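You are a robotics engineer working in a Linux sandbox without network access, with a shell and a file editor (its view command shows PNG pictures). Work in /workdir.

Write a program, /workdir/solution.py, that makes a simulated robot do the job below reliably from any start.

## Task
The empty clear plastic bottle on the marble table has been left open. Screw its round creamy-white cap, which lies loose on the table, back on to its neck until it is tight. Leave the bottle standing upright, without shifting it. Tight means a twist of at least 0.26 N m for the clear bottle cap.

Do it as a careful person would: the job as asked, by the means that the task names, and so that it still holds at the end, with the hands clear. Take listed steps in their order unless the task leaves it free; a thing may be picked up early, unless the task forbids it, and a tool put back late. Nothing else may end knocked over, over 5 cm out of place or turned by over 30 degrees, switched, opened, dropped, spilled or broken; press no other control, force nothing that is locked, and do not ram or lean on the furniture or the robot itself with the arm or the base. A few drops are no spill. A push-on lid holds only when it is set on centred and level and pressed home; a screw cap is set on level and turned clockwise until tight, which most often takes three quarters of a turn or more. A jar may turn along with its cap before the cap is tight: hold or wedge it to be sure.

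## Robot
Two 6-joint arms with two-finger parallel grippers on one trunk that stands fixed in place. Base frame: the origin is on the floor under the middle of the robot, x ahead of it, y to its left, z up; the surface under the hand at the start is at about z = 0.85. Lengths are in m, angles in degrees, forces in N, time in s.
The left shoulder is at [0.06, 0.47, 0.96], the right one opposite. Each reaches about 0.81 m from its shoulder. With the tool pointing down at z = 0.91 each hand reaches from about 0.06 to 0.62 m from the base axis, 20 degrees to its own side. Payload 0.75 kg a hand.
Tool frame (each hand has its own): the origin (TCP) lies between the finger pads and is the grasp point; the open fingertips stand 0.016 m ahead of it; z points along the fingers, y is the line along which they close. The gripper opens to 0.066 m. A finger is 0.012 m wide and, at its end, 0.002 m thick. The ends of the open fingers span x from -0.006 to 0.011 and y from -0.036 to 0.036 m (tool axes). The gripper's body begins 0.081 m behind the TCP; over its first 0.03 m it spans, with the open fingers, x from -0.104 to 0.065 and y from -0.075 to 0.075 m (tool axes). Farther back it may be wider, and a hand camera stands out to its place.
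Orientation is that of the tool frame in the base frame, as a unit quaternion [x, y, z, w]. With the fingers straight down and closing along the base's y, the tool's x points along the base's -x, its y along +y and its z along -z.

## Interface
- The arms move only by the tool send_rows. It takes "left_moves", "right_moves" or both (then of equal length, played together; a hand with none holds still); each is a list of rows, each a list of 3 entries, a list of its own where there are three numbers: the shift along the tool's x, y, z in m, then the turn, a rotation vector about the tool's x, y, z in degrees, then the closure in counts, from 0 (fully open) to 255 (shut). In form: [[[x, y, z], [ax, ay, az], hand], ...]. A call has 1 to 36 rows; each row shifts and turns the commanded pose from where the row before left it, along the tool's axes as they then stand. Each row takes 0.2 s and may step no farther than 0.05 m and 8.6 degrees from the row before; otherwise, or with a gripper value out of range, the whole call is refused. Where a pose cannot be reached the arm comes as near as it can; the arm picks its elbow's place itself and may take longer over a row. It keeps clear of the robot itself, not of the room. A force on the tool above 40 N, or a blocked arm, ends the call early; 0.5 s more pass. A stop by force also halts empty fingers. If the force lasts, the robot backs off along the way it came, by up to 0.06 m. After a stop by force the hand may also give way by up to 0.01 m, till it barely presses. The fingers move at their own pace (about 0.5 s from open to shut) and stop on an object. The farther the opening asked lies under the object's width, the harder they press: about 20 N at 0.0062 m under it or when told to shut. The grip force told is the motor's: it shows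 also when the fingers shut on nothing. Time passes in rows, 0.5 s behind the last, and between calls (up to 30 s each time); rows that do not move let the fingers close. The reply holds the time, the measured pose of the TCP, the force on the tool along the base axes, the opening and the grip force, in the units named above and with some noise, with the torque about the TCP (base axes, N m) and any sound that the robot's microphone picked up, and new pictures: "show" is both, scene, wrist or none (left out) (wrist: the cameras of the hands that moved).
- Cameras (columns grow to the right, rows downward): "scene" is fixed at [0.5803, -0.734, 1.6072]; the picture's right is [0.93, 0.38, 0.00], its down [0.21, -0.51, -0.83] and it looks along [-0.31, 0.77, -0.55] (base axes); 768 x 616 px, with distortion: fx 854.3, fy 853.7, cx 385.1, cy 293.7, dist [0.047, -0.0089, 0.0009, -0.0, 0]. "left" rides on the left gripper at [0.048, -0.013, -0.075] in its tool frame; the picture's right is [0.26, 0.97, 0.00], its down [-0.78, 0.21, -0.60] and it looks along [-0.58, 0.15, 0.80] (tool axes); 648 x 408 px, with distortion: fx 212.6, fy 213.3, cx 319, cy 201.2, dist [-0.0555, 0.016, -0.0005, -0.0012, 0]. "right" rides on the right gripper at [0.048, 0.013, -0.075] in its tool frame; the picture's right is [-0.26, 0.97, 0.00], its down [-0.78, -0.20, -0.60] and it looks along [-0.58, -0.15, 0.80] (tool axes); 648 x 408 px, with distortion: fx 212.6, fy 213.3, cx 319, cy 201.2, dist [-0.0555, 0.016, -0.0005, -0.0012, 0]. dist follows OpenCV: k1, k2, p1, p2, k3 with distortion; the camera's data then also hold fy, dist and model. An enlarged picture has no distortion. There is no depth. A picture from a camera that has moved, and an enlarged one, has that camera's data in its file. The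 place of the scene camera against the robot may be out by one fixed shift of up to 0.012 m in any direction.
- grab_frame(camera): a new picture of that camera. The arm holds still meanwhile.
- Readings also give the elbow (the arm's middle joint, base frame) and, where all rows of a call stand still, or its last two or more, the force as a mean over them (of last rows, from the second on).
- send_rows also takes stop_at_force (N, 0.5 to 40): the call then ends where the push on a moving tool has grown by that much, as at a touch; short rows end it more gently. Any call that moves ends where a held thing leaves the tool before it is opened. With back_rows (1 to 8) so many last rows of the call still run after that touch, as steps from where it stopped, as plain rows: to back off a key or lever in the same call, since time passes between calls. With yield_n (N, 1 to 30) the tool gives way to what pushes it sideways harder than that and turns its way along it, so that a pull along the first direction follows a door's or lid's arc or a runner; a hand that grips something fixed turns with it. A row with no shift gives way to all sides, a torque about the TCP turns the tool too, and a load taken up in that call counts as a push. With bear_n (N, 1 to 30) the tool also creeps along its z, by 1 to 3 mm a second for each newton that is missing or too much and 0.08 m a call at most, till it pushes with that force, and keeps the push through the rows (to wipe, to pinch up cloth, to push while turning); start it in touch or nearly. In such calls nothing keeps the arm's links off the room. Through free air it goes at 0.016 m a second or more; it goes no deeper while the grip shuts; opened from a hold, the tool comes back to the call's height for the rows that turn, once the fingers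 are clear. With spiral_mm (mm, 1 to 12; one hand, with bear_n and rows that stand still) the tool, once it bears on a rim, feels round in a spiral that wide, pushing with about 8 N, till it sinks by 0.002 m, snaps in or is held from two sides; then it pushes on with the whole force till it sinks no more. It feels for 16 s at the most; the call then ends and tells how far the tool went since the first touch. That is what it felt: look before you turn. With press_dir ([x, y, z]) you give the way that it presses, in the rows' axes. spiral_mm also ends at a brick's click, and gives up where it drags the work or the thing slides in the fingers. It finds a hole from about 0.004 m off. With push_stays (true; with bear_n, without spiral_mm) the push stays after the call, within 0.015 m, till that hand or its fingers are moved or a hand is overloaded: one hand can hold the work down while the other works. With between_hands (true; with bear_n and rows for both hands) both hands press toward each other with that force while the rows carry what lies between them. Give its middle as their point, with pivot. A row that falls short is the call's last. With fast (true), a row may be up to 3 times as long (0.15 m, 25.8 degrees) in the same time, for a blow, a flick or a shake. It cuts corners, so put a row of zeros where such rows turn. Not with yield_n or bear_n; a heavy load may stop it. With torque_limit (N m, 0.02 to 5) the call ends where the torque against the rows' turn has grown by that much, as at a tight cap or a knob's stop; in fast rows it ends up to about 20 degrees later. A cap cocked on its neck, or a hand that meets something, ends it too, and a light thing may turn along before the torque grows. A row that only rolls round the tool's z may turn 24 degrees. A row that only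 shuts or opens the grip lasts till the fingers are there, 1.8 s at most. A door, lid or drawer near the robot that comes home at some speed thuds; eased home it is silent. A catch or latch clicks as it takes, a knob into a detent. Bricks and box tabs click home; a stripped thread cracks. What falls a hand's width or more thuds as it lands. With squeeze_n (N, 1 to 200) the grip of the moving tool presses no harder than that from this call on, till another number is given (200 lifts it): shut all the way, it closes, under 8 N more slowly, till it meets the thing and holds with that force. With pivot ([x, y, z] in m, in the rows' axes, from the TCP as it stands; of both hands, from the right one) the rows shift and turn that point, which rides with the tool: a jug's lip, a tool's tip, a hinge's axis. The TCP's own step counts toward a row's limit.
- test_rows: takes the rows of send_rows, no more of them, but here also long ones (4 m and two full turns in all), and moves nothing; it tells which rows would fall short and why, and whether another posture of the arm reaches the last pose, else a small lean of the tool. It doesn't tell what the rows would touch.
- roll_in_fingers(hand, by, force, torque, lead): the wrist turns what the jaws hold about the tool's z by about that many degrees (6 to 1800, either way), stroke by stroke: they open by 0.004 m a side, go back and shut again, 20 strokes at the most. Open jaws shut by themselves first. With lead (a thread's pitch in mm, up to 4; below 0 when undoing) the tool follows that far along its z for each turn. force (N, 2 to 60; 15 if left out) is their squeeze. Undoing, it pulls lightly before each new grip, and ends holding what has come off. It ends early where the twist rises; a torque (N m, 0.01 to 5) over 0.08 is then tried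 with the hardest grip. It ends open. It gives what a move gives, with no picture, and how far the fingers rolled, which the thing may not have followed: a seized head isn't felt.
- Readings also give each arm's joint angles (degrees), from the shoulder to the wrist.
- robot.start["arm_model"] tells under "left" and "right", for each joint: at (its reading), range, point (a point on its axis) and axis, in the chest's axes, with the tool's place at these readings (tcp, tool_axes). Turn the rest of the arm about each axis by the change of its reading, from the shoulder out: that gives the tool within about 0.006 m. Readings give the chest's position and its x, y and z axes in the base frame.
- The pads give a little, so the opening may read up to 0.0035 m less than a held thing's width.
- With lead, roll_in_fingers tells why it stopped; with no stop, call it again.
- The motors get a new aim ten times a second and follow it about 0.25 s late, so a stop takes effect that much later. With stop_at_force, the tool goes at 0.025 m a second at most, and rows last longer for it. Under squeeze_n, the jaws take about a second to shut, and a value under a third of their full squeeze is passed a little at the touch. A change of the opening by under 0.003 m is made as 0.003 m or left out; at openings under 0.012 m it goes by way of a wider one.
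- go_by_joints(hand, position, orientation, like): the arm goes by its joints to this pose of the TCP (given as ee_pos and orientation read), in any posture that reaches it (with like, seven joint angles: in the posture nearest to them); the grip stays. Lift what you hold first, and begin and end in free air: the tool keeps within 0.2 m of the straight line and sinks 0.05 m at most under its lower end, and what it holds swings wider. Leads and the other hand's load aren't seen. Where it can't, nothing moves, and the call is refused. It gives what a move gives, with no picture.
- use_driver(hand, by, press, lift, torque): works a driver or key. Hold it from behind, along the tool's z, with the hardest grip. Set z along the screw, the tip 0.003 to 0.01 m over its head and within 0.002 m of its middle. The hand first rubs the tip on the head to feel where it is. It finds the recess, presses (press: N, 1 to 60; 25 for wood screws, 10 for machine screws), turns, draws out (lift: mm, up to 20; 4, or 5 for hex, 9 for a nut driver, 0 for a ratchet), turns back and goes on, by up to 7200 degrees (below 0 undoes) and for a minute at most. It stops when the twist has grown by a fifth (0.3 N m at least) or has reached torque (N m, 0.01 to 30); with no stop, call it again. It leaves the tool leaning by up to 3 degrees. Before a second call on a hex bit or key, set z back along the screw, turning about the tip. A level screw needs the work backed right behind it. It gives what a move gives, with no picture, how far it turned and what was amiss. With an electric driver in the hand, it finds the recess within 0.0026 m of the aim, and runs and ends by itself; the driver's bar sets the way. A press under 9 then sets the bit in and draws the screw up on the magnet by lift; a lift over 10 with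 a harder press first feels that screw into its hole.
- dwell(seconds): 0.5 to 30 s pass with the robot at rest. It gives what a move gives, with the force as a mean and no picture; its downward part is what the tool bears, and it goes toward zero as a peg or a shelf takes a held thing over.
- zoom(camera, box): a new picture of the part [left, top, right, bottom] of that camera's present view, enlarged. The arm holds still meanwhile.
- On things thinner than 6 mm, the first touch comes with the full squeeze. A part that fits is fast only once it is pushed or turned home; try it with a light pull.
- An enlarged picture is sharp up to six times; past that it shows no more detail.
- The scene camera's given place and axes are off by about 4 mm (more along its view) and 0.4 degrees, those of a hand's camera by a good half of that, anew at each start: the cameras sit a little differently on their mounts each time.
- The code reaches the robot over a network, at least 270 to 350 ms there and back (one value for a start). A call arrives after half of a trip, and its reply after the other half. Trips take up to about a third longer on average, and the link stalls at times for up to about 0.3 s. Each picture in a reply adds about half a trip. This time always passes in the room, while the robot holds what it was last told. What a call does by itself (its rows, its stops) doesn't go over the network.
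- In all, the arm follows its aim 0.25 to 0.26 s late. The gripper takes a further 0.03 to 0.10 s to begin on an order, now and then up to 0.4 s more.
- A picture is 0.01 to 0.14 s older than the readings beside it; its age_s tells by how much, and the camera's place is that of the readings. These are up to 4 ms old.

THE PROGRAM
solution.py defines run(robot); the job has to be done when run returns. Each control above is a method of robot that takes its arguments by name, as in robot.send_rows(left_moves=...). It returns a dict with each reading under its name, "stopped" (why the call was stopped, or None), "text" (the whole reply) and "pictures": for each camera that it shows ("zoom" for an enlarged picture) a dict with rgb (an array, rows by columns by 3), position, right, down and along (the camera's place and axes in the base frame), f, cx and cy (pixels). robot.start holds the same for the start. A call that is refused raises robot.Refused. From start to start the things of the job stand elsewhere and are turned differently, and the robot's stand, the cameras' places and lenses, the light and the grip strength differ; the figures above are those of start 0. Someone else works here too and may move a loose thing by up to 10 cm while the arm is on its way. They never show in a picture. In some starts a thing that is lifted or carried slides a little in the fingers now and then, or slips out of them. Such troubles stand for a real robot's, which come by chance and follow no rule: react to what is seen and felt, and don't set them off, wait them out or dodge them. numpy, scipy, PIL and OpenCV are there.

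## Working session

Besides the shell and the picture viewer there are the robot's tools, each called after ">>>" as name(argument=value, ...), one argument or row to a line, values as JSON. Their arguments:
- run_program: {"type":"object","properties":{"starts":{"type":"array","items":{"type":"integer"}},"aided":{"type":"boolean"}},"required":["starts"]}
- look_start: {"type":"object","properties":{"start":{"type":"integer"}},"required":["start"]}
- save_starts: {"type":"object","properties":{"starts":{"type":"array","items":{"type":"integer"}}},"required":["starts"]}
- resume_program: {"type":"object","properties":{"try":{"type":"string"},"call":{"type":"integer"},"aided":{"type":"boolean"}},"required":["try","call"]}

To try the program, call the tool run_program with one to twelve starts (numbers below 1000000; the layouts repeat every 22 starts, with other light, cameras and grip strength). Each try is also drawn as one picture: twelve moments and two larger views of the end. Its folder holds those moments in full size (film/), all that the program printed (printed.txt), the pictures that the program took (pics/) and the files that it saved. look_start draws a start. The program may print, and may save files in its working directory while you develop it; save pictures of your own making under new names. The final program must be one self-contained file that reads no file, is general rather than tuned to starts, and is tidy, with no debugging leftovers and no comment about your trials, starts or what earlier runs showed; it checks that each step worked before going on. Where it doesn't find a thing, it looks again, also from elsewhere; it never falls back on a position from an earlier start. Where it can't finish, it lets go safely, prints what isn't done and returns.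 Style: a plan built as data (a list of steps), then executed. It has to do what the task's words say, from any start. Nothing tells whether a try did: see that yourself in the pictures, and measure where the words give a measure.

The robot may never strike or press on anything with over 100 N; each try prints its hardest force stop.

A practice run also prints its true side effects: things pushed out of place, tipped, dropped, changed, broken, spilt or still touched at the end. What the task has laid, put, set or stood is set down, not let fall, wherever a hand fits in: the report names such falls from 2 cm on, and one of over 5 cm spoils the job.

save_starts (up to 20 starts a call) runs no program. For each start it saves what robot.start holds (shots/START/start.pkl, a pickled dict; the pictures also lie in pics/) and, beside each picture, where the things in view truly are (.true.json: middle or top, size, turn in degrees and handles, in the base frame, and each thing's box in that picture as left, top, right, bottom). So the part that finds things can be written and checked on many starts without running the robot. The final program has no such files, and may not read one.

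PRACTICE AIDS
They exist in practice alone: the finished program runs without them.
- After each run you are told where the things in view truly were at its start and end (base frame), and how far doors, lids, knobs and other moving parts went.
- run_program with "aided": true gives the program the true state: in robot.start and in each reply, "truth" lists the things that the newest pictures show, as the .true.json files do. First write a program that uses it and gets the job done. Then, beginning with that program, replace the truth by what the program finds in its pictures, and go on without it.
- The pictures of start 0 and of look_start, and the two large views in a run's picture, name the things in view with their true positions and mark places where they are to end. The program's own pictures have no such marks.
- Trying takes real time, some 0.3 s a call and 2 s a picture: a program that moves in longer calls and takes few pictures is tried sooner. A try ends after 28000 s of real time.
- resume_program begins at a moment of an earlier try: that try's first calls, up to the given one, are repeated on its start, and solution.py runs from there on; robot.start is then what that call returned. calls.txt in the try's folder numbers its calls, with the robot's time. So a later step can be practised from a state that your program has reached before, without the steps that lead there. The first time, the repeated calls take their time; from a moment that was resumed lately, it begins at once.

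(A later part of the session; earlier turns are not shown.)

```bash
cd /workdir; ls; wc -l src/*; cat src/p1.py src/p2.py
```

```text
dev
pics
runs
shots
solution.py
src
start0
view
   51 src/hook.py
   93 src/p1.py
  322 src/p2.py
  315 src/p3.py
  180 src/p4.py
  522 src/p5.py
   12 src/x1.py
   16 src/x2.py
   32 src/x3.py
   17 src/x4.py
 1560 total
"""Screw the loose cap on to the clear bottle.

One hand holds the bottle by its shoulder; the other fetches the cap, sets it on the neck and
turns it tight.  Both things are found by fitting their edges in the pictures.  The bottle, seen
from above, also shows how each hand truly stands, which the motors' readings do not.
Lengths are in m and angles in degrees, unless a name or a comment says otherwise.
"""
from dataclasses import dataclass
from functools import cached_property
from itertools import combinations, product
from typing import Callable

import cv2
import numpy as np
from scipy.spatial import cKDTree
from scipy.spatial.transform import Rotation

UP, FLAT = np.array([0.0, 0.0, 1.0]), np.array([1.0, 1.0, 0.0])
TABLE = 0.85

# Heights over the bottle's foot, and the cap's size.
HOLD_HEIGHT, CAP_SEAT, MOUTH = 0.085, 0.103, 0.112
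CAP_HEIGHT, CAP_WIDTH = 0.016, 0.0425
CAP_MIDDLE = CAP_HEIGHT / 2

# Openings of the fingers.
OPEN, AJAR, SHUT = 0.066, 0.057, 0.0


class Failed(Exception):
    """A step did not work out. `resume` names the step to go on from, if not the usual one."""

    def __init__(self, reason, resume=None):
        super().__init__(reason)
        self.resume = resume


# ---------------------------------------------------------------- geometry

def unit(v):
    return v / np.linalg.norm(v, axis=-1, keepdims=True)


def length(v):
    return float(np.linalg.norm(v))


def turn(vector):
    """Rotation matrix of a rotation vector."""
    return Rotation.from_rotvec(vector, degrees=True).as_matrix()


def turn_vector(matrix):
    return Rotation.from_matrix(matrix).as_rotvec(degrees=True)


def upright(axis):
    """The smallest rotation that makes an axis vertical."""
    return Rotation.align_vectors([UP], [axis])[0].as_matrix()


def tilt_of(axis):
    return float(np.degrees(np.arccos(np.clip(axis[2], -1, 1))))


def bearing(v):
    return float(np.degrees(np.arctan2(v[1], v[0])))


def direction(heading):
    return turn(heading * UP)[:, 0]


def wrap(angle):
    return (angle + 180) % 360 - 180


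def hand_axes(heading, lean=0.0, roll=0.0):
    """Fingers down, then tipped forward along the heading by lean, then rolled clockwise."""
    return turn(heading * UP) @ turn([0, 180 - lean, 0]) @ turn(roll * UP)


def box_points(low, high):
    """Points that fill a box given in mm."""
    sides = [np.linspace(a, b, int(np.ceil((b - a) / 14)) + 1) for a, b in zip(low, high)]
    return np.stack(np.meshgrid(*sides), -1).reshape(-1, 3) / 1000


def gap(tree, points):
    """The least distance from some points to those of a k-d tree, up to 0.1 m."""
    return min(float(tree.query(points, distance_upper_bound=0.1)[0].min()), 0.1)


# ---------------------------------------------------------------- shapes
# A shape is a table of edge points: position, tangent, and a sign that tells which side of the
# edge is the brighter one (0: either).  A round thing's own x axis points at the camera.

def ring(height, radius, count, first=0, last=360, sign=0):
    """Edge points on a level circle, given in mm."""
    angle = np.radians(first + (np.arange(count) + 0.5) / count * (last - first))
    c, s, one = np.cos(angle), np.sin(angle), np.ones(count)
    return np.c_[radius * c / 1000, radius * s / 1000, height * one / 1000, -s, c, 0 * one, sign * one]


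def outline(corners, eye, count, sign=0, cut=None):
    """Edge points on the outline of a convex body, without the edges between `cut` corners."""
    rays = corners - eye
    along = unit(rays.mean(0))
    across = unit(np.cross(along, np.eye(3)[np.argmin(np.abs(along))]))
    flat = np.c_[rays @ across, rays @ np.cross(along, across)] / (rays @ along)[:, None]
    a = cv2.convexHull((flat * 1000).astype(np.float32), returnPoints=False)[:, 0]
    b = np.roll(a, -1)
    if cut is not None:
        keep = ~(cut[a] & cut[b])
        a, b = a[keep], b[keep]
    arc = np.r_[0, np.cumsum(np.linalg.norm(flat[b] - flat[a], axis=1))]
    at = (np.arange(count) + 0.5) / count * arc[-1]
    k = np.searchsorted(arc, at) - 1
    step = corners[b[k]] - corners[a[k]]
    share = (at - arc[k]) / (arc[k + 1] - arc[k])
    return np.c_[corners[a[k]] + step * share[:, None], unit(step), np.full(count, sign)]


BOTTLE_PROFILE = [(0, 33), (1.5, 36.3), (5, 37), (58, 37), (62.5, 36), (66, 34), (89, 19)]
BOTTLE_BODY = np.vstack([ring(h, r, 120)[:, :3] for h, r in BOTTLE_PROFILE])
CAP_BODY = np.vstack([ring(h, r, 120)[:, :3] for h, r in [(0, 21.8), (1, 21.5), (15, 21.4), (16, 20.4)]])
BOTTLE_SKIN = np.vstack([ring(h, np.interp(h, [60, 88], [37, 22]), 24)[:, :3] for h in range(0, 113, 8)])
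PALM = np.vstack([box_points(*box) for box in [
    ((-22, -75, -104), (22, 75, -78)),    # rail
    ((-32, -33, -230), (32, 33, -78)),    # motor and wrist
    ((32, -22, -95), (66, 22, -70)),      # camera
    ((-108, -24, -135), (-32, 24, -81)),  # mount on the other side
]])


def finger_points(opening, side, depths):
    """Points on a finger's cross-sections so many mm behind its tip, in the tool frame."""
    return np.array([[x, side * (opening * 500 + 0.1 * taper + thick), 16 - depth]
                     for depth, taper in zip(depths, np.minimum(depths, 55))
                     for x in (-1 - 0.27 * taper, 4, 9 + 0.22 * taper) for thick in (0, 1.3 + 0.36 * taper)]) / 1000


def hand_body(opening):
    return np.vstack([PALM] + [finger_points(opening, side, range(0, 95, 9)) for side in (1, -1)])


OPEN_HAND, SHUT_HAND = hand_body(OPEN), hand_body(SHUT)


def bottle_edges(eye):
    """Outline, collar, the ring in the base, and the far rim of the mouth."""
    return np.vstack([outline(BOTTLE_BODY, eye, 64), ring(91, 21, 28, -85, 85), ring(95.7, 21, 36),
                      ring(96, 18.5, 20, -80, 80), ring(3, 24.25, 40), ring(112.3, 18.55, 14, 105, 255)])


def neck_edges(eye):
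    """What a cap over the mouth leaves in view of the bottle: above all, the near side of its collar."""
    return np.vstack([outline(BOTTLE_BODY, eye, 40), ring(91, 21, 36, -90, 90), ring(95.5, 21, 20, -80, 80),
                      ring(96, 18.5, 24, -80, 80), ring(3, 24.25, 32)])


def cap_edges(eye):
    """The bright top or the bright rim round the hollow and, as far as the side shows, its ribs and far end."""
    above = eye[2] - CAP_MIDDLE
    if above > 0:
        parts, far_end = [ring(15.6, 21.2, 48, sign=1)], (0, 21.8)
    else:
        parts, far_end = [ring(0, 21.8, 20, sign=-1), ring(0, 19.8, 28, sign=1)], (15, 21.4)
    count = int(16 * min(1.0, 2 * (eye[0] - 0.022) / max(abs(above), 1e-3)))
    if count > 4:
        ribs = ring(7, 21.8, count, -50, 50)
        ribs[:, 3:6] = UP
        parts += [ribs, ring(*far_end, count, -65, 65)]
    return np.vstack(parts)


def near_cap_edges(eye):
    """Outline and the near edge of the end that shows, for close views in which the hand shades the cap."""
    parts = [outline(CAP_BODY, eye, 96)]
    if eye[0] > 0.03:
        parts.append(ring(15.5, 21.0, 24, -60, 60) if eye[2] > CAP_MIDDLE else ring(0, 21.8, 24, -60, 60))
    return np.vstack(parts)


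def finger_edges(eye, opening):
    """Outline of the two dark wedges that are a hand's fingertips, in the tool frame."""
    fingers = [finger_points(opening, side, (0, 35)) for side in (1, -1)]
    return np.vstack([outline(corners, eye, 60, sign=0.4, cut=corners[:, 2] < 0) for corners in fingers])


@dataclass(frozen=True)
class Thing:
    name: str
    edges: Callable
    key: float           # height of its clearest edges
    middle: float        # height of its middle
    size: float          # radius of a ball that holds it
    sure: float          # edge score from which a fit counts
    lies: tuple = (UP,)  # the ways its axis may point when it rests on the table


BOTTLE = Thing('bottle', bottle_edges, key=0.09, middle=0.058, size=0.055, sure=0.36)
NECK = Thing('bottle', neck_edges, key=0.09, middle=0.07, size=0.045, sure=0.2)
CAP = Thing('cap', cap_edges, key=CAP_HEIGHT, middle=CAP_MIDDLE, size=0.026, sure=0.56,
            lies=(UP, -UP, *map(direction, range(0, 360, 20))))
NEAR_CAP = Thing('cap', near_cap_edges, key=CAP_HEIGHT, middle=CAP_MIDDLE, size=0.026, sure=0.38)


# ---------------------------------------------------------------- fitting shapes to pictures

class Picture:
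    """A picture with its camera, and the directions of its edges."""

    def __init__(self, data, eye, axes, contrast=0.001):
        self.data, self.eye, self.axes, self.contrast = data, eye, axes, contrast
        self.grey = np.log(data['rgb'].astype(np.float32).mean(2) + 25)
        self.fields, self.mask = {}, np.ones_like(self.grey)

    def pixel(self, points):
        d = self.data
        p = ((np.asarray(points) - self.eye) @ self.axes.T).astype(np.float32)
        depth = np.maximum(p[..., 2], 1e-3)
        a, b = p[..., 0] / depth, p[..., 1] / depth
        if 'dist' in d:
            k1, k2, p1, p2, _ = (float(k) for k in d['dist'])
            r = np.minimum(a * a + b * b, 4)
            k = 1 + r * (k1 + k2 * r)
            a, b = a * k + 2 * p1 * a * b + p2 * (r + 2 * a * a), b * k + p1 * (r + 2 * b * b) + 2 * p2 * a * b
        return np.stack([a * d['f'] + d['cx'], b * d.get('fy', d['f']) + d['cy']], -1).astype(np.float32)

    def shows(self, points):
        pixels = self.pixel(points)
        return ((pixels > 0) & (pixels < self.grey.shape[::-1])).all(-1)

    def scale(self, point):
        """Pixels per metre at a point."""
        return self.data['f'] / max((point - self.eye) @ self.axes[2], 0.02)

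    def hide(self, points):
        """Leave out the edges of a convex thing that stands in the way."""
        hull = cv2.convexHull(self.pixel(points)).round().astype(np.int32)
        cv2.fillConvexPoly(self.mask, hull, 0)
        cv2.polylines(self.mask, [hull], True, 0, 9)

    def field(self, spread):
        """Edge directions without and with their sign; a faint edge counts nearly like a strong one."""
        spread = round(spread * 2) / 2
        if not self.fields:
            smooth = cv2.GaussianBlur(self.grey, (0, 0), 1.0)
            gx, gy = cv2.Sobel(smooth, cv2.CV_32F, 1, 0), cv2.Sobel(smooth, cv2.CV_32F, 0, 1)
            size = np.hypot(gx, gy) + 1e-9
            weight = self.mask / (size + 2 * np.median(size) + self.contrast)
            layers = [(gx * gx - gy * gy) / size, 2 * gx * gy / size, gx, gy]
            self.fields[0] = (np.dstack(layers) * weight[..., None]).astype(np.float32)
        if spread not in self.fields:
            self.fields[spread] = cv2.GaussianBlur(self.fields[0], (0, 0), spread)
        return self.fields[spread]

    def support(self, edges, origins, frames, spread):
        """For each of some like poses of a shape: how well the picture's edges follow it, up to 1."""
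        pixels = self.pixel(origins[:, None] + edges[:, :3] @ frames)
        seen = cv2.remap(self.field(spread), pixels, None, cv2.INTER_LINEAR)
        mid = len(origins) // 2
        ahead = (edges[:, :3] + 3e-4 * edges[:, 3:6]) @ (frames if frames.ndim == 2 else frames[mid])
        tx, ty = unit(self.pixel(origins[mid] + ahead) - pixels[mid] + 1e-6).T
        sign, either = edges[:, 6], 1 - np.abs(edges[:, 6])
        wanted = np.c_[either * (ty * ty - tx * tx), either * -2 * tx * ty, sign * ty, -sign * tx]
        return seen.reshape(len(origins), -1) @ wanted.ravel().astype(np.float32) / len(edges)


@dataclass
class Fit:
    foot: np.ndarray
    axis: np.ndarray = None
    score: float = 0.0

    def at(self, height):
        return self.foot + height * self.axis

    def points(self, body):
        return self.foot + body @ upright(self.axis)

    def lies_flat(self):
        return abs(self.axis[2]) > 0.7

    def settled(self):
        """This pose of the cap with its axis set right: up, down or level."""
        axis = np.sign(self.axis[2]) * UP if self.lies_flat() else unit(self.axis * FLAT)
        return Fit(self.at(CAP_MIDDLE) - CAP_MIDDLE * axis, axis)

    def ground(self):
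        """The point under the cap's middle, level with its lowest one."""
        return self.at(CAP_MIDDLE) - (CAP_MIDDLE * abs(self.axis[2]) + CAP_WIDTH / 2 * length(self.axis[:2])) * UP


def resting(place, axis):
    """The pose of a thing that rests on a place; only the cap's axis may point elsewhere than up."""
    return Fit(place - Fit(np.zeros(3), axis).ground(), axis)


def best_of(fits):
    return max(fits, key=lambda fit: fit.score)


def facing(foot, axis, eye):
    """Axes, as rows, of a round thing whose x points at the camera."""
    x = eye - foot
    x = unit(x - (x * axis).sum(-1, keepdims=True) * axis)
    return np.stack([x, np.cross(axis, x), np.broadcast_to(axis, x.shape)], -2)


def climb(score, start, spread, seed=0, count=240, rounds=9):
    """Maximise a score by the cross-entropy method."""
    random = np.random.default_rng(seed)
    mean, root = np.array(start, float), np.diag(spread)
    for _ in range(rounds):
        tries = mean + random.standard_normal((count, len(mean))) @ root.T
        tries[count // 2] = mean
        best = tries[np.argsort(-score(tries))[:count // 8]]
        mean = best.mean(0)
        root = np.linalg.cholesky(0.7 * np.cov(best.T) + 0.3 * root @ root.T + 1e-16 * np.eye(len(mean)))
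    return mean, float(score(mean[None])[0])


def refine(picture, thing, fit, doubt, blur, seed=0):
    """Improve a pose. `doubt` is how far it may be off across the view, along it, and in tilt."""
    frame = facing(fit.foot, fit.axis, picture.eye)
    edges = thing.edges(frame @ (picture.eye - fit.foot))
    centre = fit.at(thing.key)
    ray = unit(centre - picture.eye)
    shifts = np.array([frame[1], np.cross(ray, frame[1]), ray])

    def pose(x):
        axis = unit(fit.axis + x[..., 3:] @ frame[:2])
        return centre + x[..., :3] @ shifts - thing.key * axis, axis

    def score(x):
        feet, axes = pose(x)
        return picture.support(edges, feet, facing(feet, axes, picture.eye), blur)

    across, along, tilt = doubt
    best, value = climb(score, np.zeros(5), [across, across, along, np.radians(tilt), np.radians(tilt)], seed)
    return Fit(*pose(best), value)


def fit_near(picture, thing, guess, doubt, tries=4):
    """The best pose near a guess, coarse to fine."""
    blur = max(1.0, 0.0007 * picture.scale(guess.foot))
    fine = (0.0007, min(doubt[1], 0.002), min(doubt[2], 1.0))
    coarse = [refine(picture, thing, guess, doubt, blur, seed) for seed in range(tries)]
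    return best_of(refine(picture, thing, fit, fine, 0.5) for fit in coarse)


def likely_poses(picture, thing, centre, reach, most):
    """The poses on the table round a centre that look most like the thing."""
    tile = 0.09
    cells = np.arange(-tile / 2, tile / 2, 0.003)
    patch = np.stack(np.meshgrid(cells, cells, [0]), -1).reshape(-1, 3)
    count = int(np.ceil(reach / tile - 0.5))
    fits = []
    for i, j, axis in product(range(-count, count + 1), range(-count, count + 1), thing.lies):
        middle = resting(centre + [tile * i, tile * j, 0], axis).foot
        if picture.shows(middle + patch[::29]).any():
            frame = facing(middle, axis, picture.eye)
            edges = thing.edges(frame @ (picture.eye - middle))
            values = picture.support(edges, middle + patch, frame, 0.0015 * picture.scale(middle))
            for _ in range(3):
                best = np.argmax(values)
                fits.append(Fit(middle + patch[best], axis, values[best]))
                values[np.linalg.norm(patch - patch[best], axis=1) < 0.015] = -1
    return sorted(fits, key=lambda fit: -fit.score)[:most]


def fit_fingers(pictures, position, axes, opening, doubt):
    """The pose of a hand whose fingertips the pictures show, and the fit's score."""
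    shapes = [finger_edges(axes.T @ (picture.eye - position), opening) for picture in pictures]

    def scorer(blur):
        def score(x):
            frames = np.swapaxes(turn(x[:, 3:]) @ axes, 1, 2)
            values = [p.support(s, position + x[:, :3], frames, blur) for p, s in zip(pictures, shapes)]
            return np.mean(values, 0) - 2e-4 * (x[:, 3:] ** 2).sum(1)
        return score

    fits = []
    for seed in range(8):
        x, _ = climb(scorer(10), np.zeros(6), [doubt] * 3 + [1] * 3, seed, count=500)
        x, _ = climb(scorer(3), x, [0.001] * 3 + [1.5] * 3, seed)
        fits.append(climb(scorer(1), x, [0.0004] * 3 + [0.7] * 3, seed))
    x, score = max(fits, key=lambda fit: fit[1])
    return position + x[:3], turn(x[3:]) @ axes, score


class TableMap:
    """The parts of the table that have been seen bare: it is white, and the things on it are darker or coloured."""

    def __init__(self):
        xs, ys = np.arange(0.1, 0.8, 0.01), np.arange(-0.6, 0.6, 0.01)
        self.cells = np.stack(np.meshgrid(xs, ys, [TABLE]), -1).reshape(-1, 3)
        self.bare = np.zeros(len(self.cells), bool)

    def add(self, picture):
        rays = self.cells - picture.eye
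        seen = picture.shows(self.cells) & (np.hypot(*rays[:, :2].T) < -1.4 * rays[:, 2])
        if seen.any():
            columns, rows = picture.pixel(self.cells[seen]).astype(int).T
            white = cv2.medianBlur(np.ascontiguousarray(picture.data['rgb'].min(2)), 5)[rows, columns]
            self.bare[seen] |= white > 0.6 * np.percentile(white, 90)

    def clutter(self, cap):
        """A k-d tree of the (x, y) that may be taken up by something other than the cap."""
        others = np.linalg.norm(self.cells - cap.ground(), axis=1) > 0.045
        return cKDTree(self.cells[~self.bare & others, :2])
```

```bash
cd /workdir; cat src/p3.py
```

```text
# ---------------------------------------------------------------- the robot

class Link:
    """The robot, with its newest readings."""

    def __init__(self, robot):
        self.robot, self.readings = robot, dict(robot.start)

    def call(self, control, **arguments):
        try:
            reply = getattr(self.robot, control)(**arguments)
        except self.robot.Refused as refusal:
            raise Failed(f'the robot refused: {refusal}') from refusal
        self.readings.update(reply)
        return reply


class Camera:
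    """The fixed camera."""
    doubt = (0.003, 0.002, 0.2)

    def __init__(self, link, name):
        self.link, self.name = link, name

    def place(self, eye, axes):
        return eye, axes

    def take(self, control, **arguments):
        data, = self.link.call(control, camera=self.name, **arguments)['pictures'].values()
        axes = Rotation.from_matrix(np.array([data['right'], data['down'], data['along']])).as_matrix()
        return Picture(data, *self.place(np.array(data['position'], float), axes))

    def frame(self):
        return self.take('grab_frame')

    def close_up(self, frame, point, radius):
        """An enlarged picture of the ball round a point; `frame` is this camera's whole view."""
        size = np.array(frame.grey.shape[::-1])
        rim = frame.pixel(point + radius * np.vstack([frame.axes[:2], -frame.axes[:2]]))
        half = size * np.clip((np.ptp(rim, axis=0) / size).max(), 1 / 6, 0.98) / 2
        middle = np.clip((rim.min(0) + rim.max(0)) / 2, half, size - half)
        return self.take('zoom', box=[int(v) for v in (*(middle - half), *(middle + half))])


class HandCamera(Camera):
    """A hand's camera; `shift` is where it truly sits against its given place, in the tool frame."""
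    doubt = (0.004, 0.006, 2.5)

    def __init__(self, arm):
        super().__init__(arm.link, arm.side)
        self.arm, self.shift = arm, np.zeros(3)

    def place(self, eye, axes):
        tcp, tool = self.arm.pose()
        return tcp + self.arm.level @ (eye - tcp) + tool @ self.shift, axes @ self.arm.level.T

    @cached_property
    def window(self):
        """A picture in the tool frame whose mask leaves out its border and the open fingers."""
        frame, (tcp, tool) = self.frame(), self.arm.pose()
        window = Picture(frame.data, tool.T @ (frame.eye - tcp), frame.axes @ tool)
        cv2.rectangle(window.mask, (0, 0), window.mask.shape[::-1], 0, 30)
        for side in (1, -1):
            window.hide(finger_points(OPEN, side, (0, 55, 70)))
        return window

    def share_seen(self, points, position, axes):
        """The share of some points that would be in view with the open hand at a pose."""
        pixels = self.window.pixel((points - position) @ axes)
        return float(cv2.remap(self.window.mask, pixels[None], None, cv2.INTER_NEAREST).mean())


class Arm:
    """One arm. Orientations are true ones: `level` turns what the motors read into them."""
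    JOINTS = [0, 1, 3, 4, 5, 6]
    SLACK = np.array([0.05, 0.8, 0.4, 0.1, 0.15, 0.1])  # half the play that friction leaves a joint
    NIMBLE = [0, 3, 4, 5]                                # the joints with little of it
    WRIST, REACH = 0.2, 0.59                             # TCP to wrist, and wrist to shoulder at most

    def __init__(self, link, side):
        self.link, self.side = link, side
        model, chest = link.readings['arm_model'][side], np.array(link.readings['chest position'])
        self.home_joints = np.array(model['at'])[self.JOINTS]
        self.joint_axes = unit(np.array(model['axis'])[self.JOINTS])
        self.joint_points = np.array(model['point'])[self.JOINTS] + chest
        self.limits = np.array(model['range'])[self.JOINTS]
        self.home = np.array(model['tcp']) + chest, Rotation.from_matrix(np.array(model['tool_axes']).T).as_matrix()
        self.shoulder = self.joint_points[1]
        self.level = np.eye(3)
        self.camera = HandCamera(self)
        self.closure = 0
        self.aim = self.joints()                          # the joint angles last commanded
        self.sag = np.array([0, -0.4, 0, 0, -0.1, 0])     # aim less angle, in the middle of the play

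    def read(self, name):
        return np.array(self.link.readings[f'{self.side}_{name}'])

    def pose(self):
        return self.read('ee_pos'), self.level @ Rotation.from_quat(self.read('orientation')).as_matrix()

    def heading(self, point):
        return bearing(point - self.shoulder)

    # Kinematics

    def forward(self, joints):
        """Position, orientation and Jacobian (per radian) of the tool, and where the joints are."""
        rotation, shift, axes, points = np.eye(3), np.zeros(3), [], []
        for axis, point, step in zip(self.joint_axes, self.joint_points,
                                     turn(self.joint_axes * (joints - self.home_joints)[:, None])):
            axes.append(rotation @ axis)
            points.append(rotation @ point + shift)
            shift = shift + rotation @ (point - step @ point)
            rotation = rotation @ step
        position = rotation @ self.home[0] + shift
        jacobian = np.vstack([np.cross(axes, position - np.array(points)).T, np.transpose(axes)])
        return position, self.level @ rotation @ self.home[1], jacobian, points

    def inverse(self, position, axes, joints):
        """The joint angles near the given ones for a pose, or None."""
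        weight = np.array([1, 1, 1, 0.2, 0.2, 0.2])
        for _ in range(60):
            at, facing_now, jacobian, _ = self.forward(joints)
            error = weight * np.r_[position - at, np.radians(self.level.T @ turn_vector(axes @ facing_now.T))]
            if length(error) < 2e-5:
                return joints
            jacobian = weight[:, None] * jacobian
            step = np.degrees(np.linalg.solve(jacobian.T @ jacobian + 1e-5 * np.eye(6), jacobian.T @ error))
            joints = joints + step / max(1, np.abs(step).max() / 15)
        return None

    def joints(self):
        read = self.read('joint angles')[self.JOINTS]
        exact = self.inverse(*self.pose(), read)
        return read if exact is None else exact

    def reaches(self, position, axes):
        return length(position - self.WRIST * (self.level.T @ axes)[:, 2] - self.shoulder) < self.REACH

    def posture_for(self, position, axes):
        """Joint angles for a pose, with the elbow up and the forearm unrolled, or None."""
        swivel = self.home_joints[0] + self.joint_axes[0, 2] * (self.heading(position) - self.heading(self.home[0]))
        for pitch in (80, -45):
            joints = self.inverse(position, axes, np.array([swivel, 15, 85, 0, pitch, 0.0]))
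            if joints is not None:
                joints = wrap(joints)
                if abs(joints[3]) < 80 and (joints > self.limits[:, 0]).all() and (joints < self.limits[:, 1]).all():
                    return joints
        return None

    def posture(self, position, axes):
        joints = self.posture_for(position, axes)
        if joints is None:
            raise Failed(f'the {self.side} hand cannot reach {np.round(position, 2)}')
        return joints

    def leaning(self, position, roll=0.0):
        """The steepest orientation in which the hand reaches a position."""
        for lean in range(0, 80, 2):
            axes = hand_axes(self.heading(position), lean, roll)
            if self.reaches(position, axes):
                break
        return position, axes

    def facing_down_on(self, point, distance):
        """The steepest pose in which the hand points at a point from a distance."""
        for lean in range(0, 80, 2):
            axes = hand_axes(self.heading(point), lean)
            if self.reaches(point - distance * axes[:, 2], axes):
                break
        return point - distance * axes[:, 2], axes

    def nearest(self, position, axes):
        """The pose, drawn towards the shoulder as far as its reach asks."""
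        inward = unit((self.shoulder - position) * FLAT)
        for distance in np.arange(0, 0.3, 0.005):
            if self.reaches(position + distance * inward, axes):
                break
        return position + distance * inward, axes

    def body(self, joints):
        """Points that fill the hand and the forearm in a posture."""
        position, axes, _, points = self.forward(joints)
        forearm = np.linspace(position - self.WRIST * axes[:, 2], points[2], 12)
        rods = [forearm + offset for offset in 0.035 * np.vstack([np.eye(3), -np.eye(3)])]
        return np.vstack([position + OPEN_HAND @ axes.T, *rods])

    # Motion

    def send(self, aims, **options):
        """Run the joints through a list of aims. Gives the last reply."""
        poses = [self.forward(aim)[:2] for aim in [self.aim, *aims]]
        rows = [[(old.T @ (to - at)).tolist(), turn_vector(old.T @ new).tolist(), self.closure]
                for (at, old), (to, new) in zip(poses, poses[1:])]
        before = self.joints()
        for first in range(0, len(rows), 36):
            reply = self.link.call('send_rows', **{f'{self.side}_moves': rows[first:first + 36]}, **options)
            if reply['stopped'] or 'out of reach' in reply['text']:
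                self.aim = self.joints()
                return reply
        self.aim = np.array(aims[-1])
        now = self.joints()
        if 'bear_n' in options:
            self.aim = now + self.sag
        else:
            lag, moved = self.aim - now, now - before
            self.sag = np.where(np.abs(moved) > 0.2, lag - np.sign(moved) * self.SLACK, self.sag)
            self.sag = np.clip(self.sag, lag - 1.5 * self.SLACK, lag + 1.5 * self.SLACK)
        return reply

    def drive(self, aims, step, **options):
        """Move along aims, in rows no longer than step."""
        path = [self.aim]
        for aim in aims:
            start, count = path[-1], 1
            while True:
                piece = np.linspace(start, aim, count + 1)
                poses = [self.forward(joints) for joints in piece]
                if all(length(a[0] - b[0]) < step and length(turn_vector(a[1].T @ b[1])) < 8.4
                       for a, b in zip(poses, poses[1:])):
                    break
                count += 1 + count // 4
            path.extend(piece[1:])
        reply = self.send(path[1:] + path[-1:], **options)
        if reply['stopped']:
            raise Failed(f'the {self.side} hand was stopped on its way')

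    def aim_for(self, joints):
        return joints + self.sag + self.SLACK * np.clip((joints - self.joints()) / 0.1, -1, 1)

    def swing(self, position, axes, step=0.04):
        """Go to a pose by the joints."""
        joints = self.posture(position, axes)
        if joints[4] * self.aim[4] > 0:
            return self.drive([self.aim_for(joints)], step)
        # The wrist bends through straight on the way, which rows of poses cannot describe.
        reply = self.link.call('go_by_joints', hand=self.side, position=position.tolist(), like=np.insert(joints, 2, 0).tolist(),
                               orientation=Rotation.from_matrix(self.level.T @ axes).as_quat().tolist())
        DBG('by joints', joints, self.joints(), reply['time_s'])  #DBG
        if reply['stopped']:
            self.aim = self.joints()
            raise Failed(f'the {self.side} hand was stopped on its way')
        self.aim = joints

    def slide(self, position, axes, step=0.025, **options):
        """Go to a pose in a straight line."""
        start, old = self.pose()
        first = joints = self.joints()
        rotation = turn_vector(old.T @ axes)
        count = int(max(length(position - start) / 0.02, length(rotation) / 8)) + 1
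        path = []
        for share in np.arange(1, count + 1) / count:
            joints = self.inverse(start + share * (position - start), old @ turn(share * rotation), joints)
            if joints is None:
                raise Failed(f'the {self.side} hand cannot reach {np.round(position, 2)}')
            path.append(joints)
        self.drive([b + self.sag + self.SLACK * np.clip((b - a) / 0.1, -1, 1)
                    for a, b in zip([first, *path], path)], step, **options)

    def settle(self, position, axes, across=0.0008, along=0.002, angle=0.7):
        """Work off what friction has left of a move, with the nimble joints alone where they will do."""
        for _ in range(8):
            at, now = self.pose()
            weight = np.zeros((6, 6))
            weight[:3, :3] = now.T / np.array([across, across, along])[:, None]
            weight[3:, 3:] = np.eye(3) / np.radians(angle)
            error = weight @ np.r_[position - at, np.radians(self.level.T @ turn_vector(axes @ now.T))]
            DBG('settle', self.side, (now.T @ (position - at) * 1000).round(1), turn_vector(now.T @ axes).round(1), self.sag.round(1))  #DBG
            if length(error[:3]) < 1 and length(error[3:]) < 1.2:
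                return
            joints = self.joints()
            jacobian = weight @ self.forward(joints)[2]
            step = np.zeros(6)
            step[self.NIMBLE] = np.linalg.lstsq(jacobian[:, self.NIMBLE], error, rcond=None)[0]
            if length(jacobian @ step - error) > 0.9:
                step = np.linalg.solve(jacobian.T @ jacobian + 10 * np.eye(6), jacobian.T @ error)
            step, lag = np.degrees(step), self.aim - joints
            lead = np.where(step > 0, np.maximum(lag, self.sag + self.SLACK), np.minimum(lag, self.sag - self.SLACK))
            self.drive([joints + np.where(np.abs(step) > 0.03, step + lead, self.sag)], 0.02)

    def go(self, position, axes, step=0.025, **tolerances):
        self.slide(position, axes, step)
        self.settle(position, axes, **tolerances)

    def shift(self, by):
        """Move the aim of a hand that is held fast."""
        row = [(self.pose()[1].T @ by).tolist(), [0, 0, 0], self.closure]
        self.link.call('send_rows', **{f'{self.side}_moves': [row] + [[[0, 0, 0], *row[1:]]] * 2})
        self.aim = self.joints() + self.sag

    def lightly_down(self):
        """The options of a move that bears down lightly."""
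        return dict(bear_n=4, press_dir=(self.pose()[1].T @ -UP).tolist())

    def press(self, seconds, **options):
        self.send([self.aim] * round(seconds / 0.2), **self.lightly_down(), **options)

    def twist(self, angle, pivot, **options):
        """Turn clockwise about the vertical through a point of the tool. Gives angle and torque."""
        before = self.pose()[1]
        down, count, still = before.T @ -UP, int(np.ceil(abs(angle) / 8)), [0, 0, 0]
        rows = [[still, (down * angle / count).tolist(), self.closure]] * count + [[still, still, self.closure]] * 2
        self.link.call('send_rows', **{f'{self.side}_moves': rows}, pivot=pivot.tolist(),
                       press_dir=(np.sign(angle) * down).tolist(), **options)
        self.aim = self.joints() + self.sag
        axes = self.pose()[1]
        return -turn_vector(axes @ before.T)[2], -(self.level @ self.read('wrist_torque')) @ axes[:, 2] / down[2]

    def grip(self, opening, squeeze=40):
        """Open or shut the fingers where the hand is. Gives the opening they came to."""
        self.closure = int(round(255 * (1 - opening / OPEN)))
        self.send([self.joints() + self.sag], squeeze_n=squeeze)
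        return float(self.read('width'))
```

```bash
cd /workdir; cat src/p4.py
```

```text
# ---------------------------------------------------------------- planning

GRASP = np.array([0.0, 0.0, 0.012])      # the point of the tool that goes on the cap's axis to turn it,
PINCH = np.array([0.003, 0.0, 0.008])    # the one that goes to its middle to carry it,
FINGERTIP = np.array([0.004, 0.0, 0.016])  # and the one that goes on its top to draw it along
CARRY_LEANS = range(0, 31, 3)            # a hand that leans more hardly sees the neck
TIP_LEANS = (-33, -20, 0, 12, 24, 36, 48)  # beyond these the camera or its mount comes near the table


def grasp_pose(point, tool_point, heading, lean, floor):
    """The pose with a point of the tool on a point, raised as far as keeps the fingertips over a floor."""
    axes = hand_axes(heading, lean)
    position = point - axes @ tool_point
    lowest = min(position[2] + axes[2] @ [x, 0, 0.016] for x in (-0.001, 0.011))
    return position + max(floor - lowest, 0) * UP, axes


def pinch_pose(cap, heading, lean):
    return grasp_pose(cap.at(CAP_MIDDLE), PINCH, heading, lean, floor=cap.ground()[2] + 0.006)


def screw_pose(foot, heading, lean):
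    return grasp_pose(foot, GRASP, heading, lean, floor=foot[2] + 0.0035)


def hold_pose(arm, bottle, standoff=0.0, height=HOLD_HEIGHT):
    """The pose of a level hand that is so far short of the bottle's axis."""
    heading = arm.heading(bottle)
    return bottle + height * UP - standoff * direction(heading), hand_axes(heading, 88)


def lookout(arm, bottle, lean):
    """Where a carried cap leaves the hand's camera a view of the bottle."""
    return bottle + (MOUTH + 0.03) * UP + (0.025 - 0.001 * lean) * direction(arm.heading(bottle))


def roll_range(arm):
    """The rolls that keep a hand's camera mount away from the other hand's side."""
    return (-165, -5) if arm.side == 'left' else (5, 165)


@dataclass(order=True)
class Grasp:
    cost: float
    heading: float
    lean: float


@dataclass
class Move:
    """A way to move the cap on the table: by pinching it or, with no `setting`, by drawing it along."""
    cost: float
    arm: Arm
    grasp: Grasp
    setting: Grasp
    result: Fit


class Planner:
    """Finds grasps and strokes within the arms' reach that keep clear of the bottle, the clutter and each other."""

    def __init__(self, arms, bottle, clutter):
        self.arms, self.bottle, self.clutter = arms, bottle, clutter
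        self.skin = cKDTree(bottle + BOTTLE_SKIN)
        self.strokes = {worker: self.stroke(worker, holder) for worker, holder in (arms, arms[::-1])}

    def stroke(self, worker, holder):
        """Lean, and first and last heading, of a stroke: a roll, or a leaning hand's swing round the neck."""
        position, axes = hold_pose(holder, self.bottle)
        if holder.posture_for(position, axes) is None:
            return None
        holding = cKDTree(position + OPEN_HAND @ axes.T)
        seat, heading = self.bottle + CAP_SEAT * UP, worker.heading(self.bottle)
        swings = [(lean, middle - 40, middle + 40) for lean in range(2, 50, 2) for middle in (0, -15, 15, -30, 30)]
        for lean, first, last in [(0, *roll_range(worker)), *swings]:
            poses = [screw_pose(seat, heading - swivel, lean) for swivel in np.linspace(first, last, 9)]
            if all(worker.reaches(at + 0.016 * UP, axes) for at, axes in poses):
                if lean == 0 or min(gap(holding, at + OPEN_HAND @ axes.T) for at, axes in poses) > 0.014:
                    return lean, heading - first, heading - last
        return None

    def crowding(self, points):
        """A cost for coming near the bottle or low over clutter; infinite for touching the bottle."""
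        room = gap(self.skin, points)
        low = points[points[:, 2] < TABLE + 0.07, :2]
        over_clutter = (self.clutter.query(low, distance_upper_bound=0.01)[0] < 0.01).sum()
        return np.inf if room < 0.008 else 2000 * max(0.024 - room, 0) + over_clutter / 2

    def grasp(self, arm, cap, leans, headings=None):
        """The best grasp of a cap on the table, or None."""
        straight, best = arm.heading(cap.foot), None
        headings = straight + np.arange(-160, 161, 10) if headings is None else headings
        for plain in sorted(Grasp(abs(lean) + abs(wrap(heading - straight)) / 8, heading, lean)
                            for heading, lean in product(headings, leans)):
            if best and best.cost <= plain.cost:
                break
            position, axes = pinch_pose(cap, plain.heading, plain.lean)
            way_in = [position - back * axes[:, 2] for back in (0, 0.03)]
            if all(arm.reaches(at, axes) for at in way_in):
                cost = plain.cost + self.crowding(np.vstack([at + OPEN_HAND @ axes.T for at in way_in]))
                if cost < (best.cost if best else np.inf) and arm.posture_for(position, axes) is not None:
                    best = Grasp(cost, plain.heading, plain.lean)
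        return best

    def fetch(self, arm, cap):
        """The best grasp of an upright cap in which a hand can also set it on and screw it down, or None."""
        if cap.axis[2] < 0.7 or self.strokes[arm] is None:
            return None
        heading = arm.heading(self.bottle)
        leans = [lean for lean in CARRY_LEANS
                 if arm.reaches(*pinch_pose(Fit(lookout(arm, self.bottle, lean), UP), heading, lean))]
        return self.grasp(arm, cap, leans)

    def worker(self, cap):
        """The cost of the job for the hand that does it more easily, and that hand; or (inf, None)."""
        costs = [(grasp.cost + 1.5 * self.strokes[arm][0] + 10 * bool(self.strokes[arm][0]), arm)
                 for arm in self.arms if (grasp := self.fetch(arm, cap))]
        return min(costs, key=lambda pair: pair[0], default=(np.inf, None))

    def free_places(self, cap):
        """Places on bare table, at some distance from the bottle, with the cost of the job from each."""
        places = np.array([[x, y, TABLE] for x in np.arange(0.2, 0.6, 0.02) for y in np.arange(-0.36, 0.37, 0.02)])
        room = np.minimum(self.clutter.query(places[:, :2])[0], np.linalg.norm(places - self.bottle, axis=1) - 0.06)
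        chosen = []
        for place in places[np.argsort(-room)][:(room > 0.05).sum()]:
            if all(length(place - other) > 0.05 for other in chosen):
                chosen.append(place)
        costs = [self.worker(Fit(place, UP))[0] + 30 * length(place - cap.ground()) for place in chosen]
        return [(chosen[k], costs[k]) for k in np.argsort(costs)[:10] if costs[k] < np.inf]

    def carries(self, cap):
        """Ways to pinch the cap and set it down in a better place, or nearer to upright."""
        places = self.free_places(cap)
        sides = [None] if cap.lies_flat() else [[bearing(cap.axis)], [bearing(-cap.axis)]]
        for arm in self.arms:
            grasps = [g for lean, side in product(TIP_LEANS, sides) if (g := self.grasp(arm, cap, [lean], side))]
            for (place, worth), lean in product(places if grasps else [], TIP_LEANS):
                setting = self.grasp(arm, Fit(place, UP), [lean])
                for grasp in grasps if setting else []:
                    axis = hand_axes(setting.heading, lean) @ hand_axes(grasp.heading, grasp.lean).T @ cap.axis
                    tilt = tilt_of(axis)
                    left_to_do = 2 * tilt if tilt < 43 else 300 if 80 < tilt < 100 else 600 if tilt > 170 else None
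                    if left_to_do is not None:
                        cost = (grasp.cost + setting.cost) / 2 + worth + left_to_do
                        yield Move(cost, arm, grasp, setting, resting(place, axis))

    def drags(self, cap):
        """Ways to draw a flat cap away from the bottle with the fingertips on its top; the heading is a roll."""
        away, top = bearing(cap.foot - self.bottle), cap.ground() + (CAP_HEIGHT + FINGERTIP[2]) * UP
        for arm, roll, swerve in product(self.arms, range(-165, 166, 15), range(-90, 91, 15)):
            way = 0.06 * direction(away + swerve)
            result = resting(cap.ground() + way, cap.axis)
            if self.clutter.query(result.foot[:2])[0] > 0.035:
                axes = max((arm.leaning(top + 0.02 * UP + step, roll)[1] for step in (0, way)), key=lambda a: a[2, 2])
                lean = tilt_of(-axes[:, 2])
                cost = lean + self.crowding(np.vstack([top + k * way + SHUT_HAND @ axes.T for k in (0, 0.5, 1)]))
                if lean < 40 and cost < np.inf:
                    yield Move(cost, arm, axes, None, result)

    def move(self, cap):
        """The best move of a cap that cannot be fetched as it lies, or None."""
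        moves = list(self.carries(cap)) or (list(self.drags(cap)) if cap.lies_flat() else [])
        return min(moves, key=lambda move: move.cost, default=None)

    @staticmethod
    def views(arm, bottle, fingers, other_hand):
        """Two poses of a hand, far apart, that both show the bottle and the other hand's fingers."""
        obstacle, towards, views = cKDTree(other_hand), (fingers.mean(0) - bottle) * FLAT, []
        for share, height, roll in product((0, 0.3, 0.6), (0.17, 0.2), range(-165, 166, 15)):
            position, axes = arm.leaning(bottle + height * UP + share * towards, roll)
            if gap(obstacle, position + OPEN_HAND @ axes.T) > 0.025:
                seen = sum(arm.camera.share_seen(p, position, axes) for p in (fingers, bottle + BOTTLE_SKIN))
                views.append((seen - 3 * height, position + 0.048 * axes[:, 0], (position, axes)))
        if len(views) < 2:
            raise Failed('there is no room to look at the holding hand')
        pair = max(combinations(views, 2), key=lambda v: v[0][0] + v[1][0] + 10 * min(length(v[0][1] - v[1][1]), 0.07))
        DBG('views', [(round(v[0], 2), v[2][0] - bottle) for v in pair], length(pair[0][1] - pair[1][1]))  #DBG
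        return [view[2] for view in pair]
```

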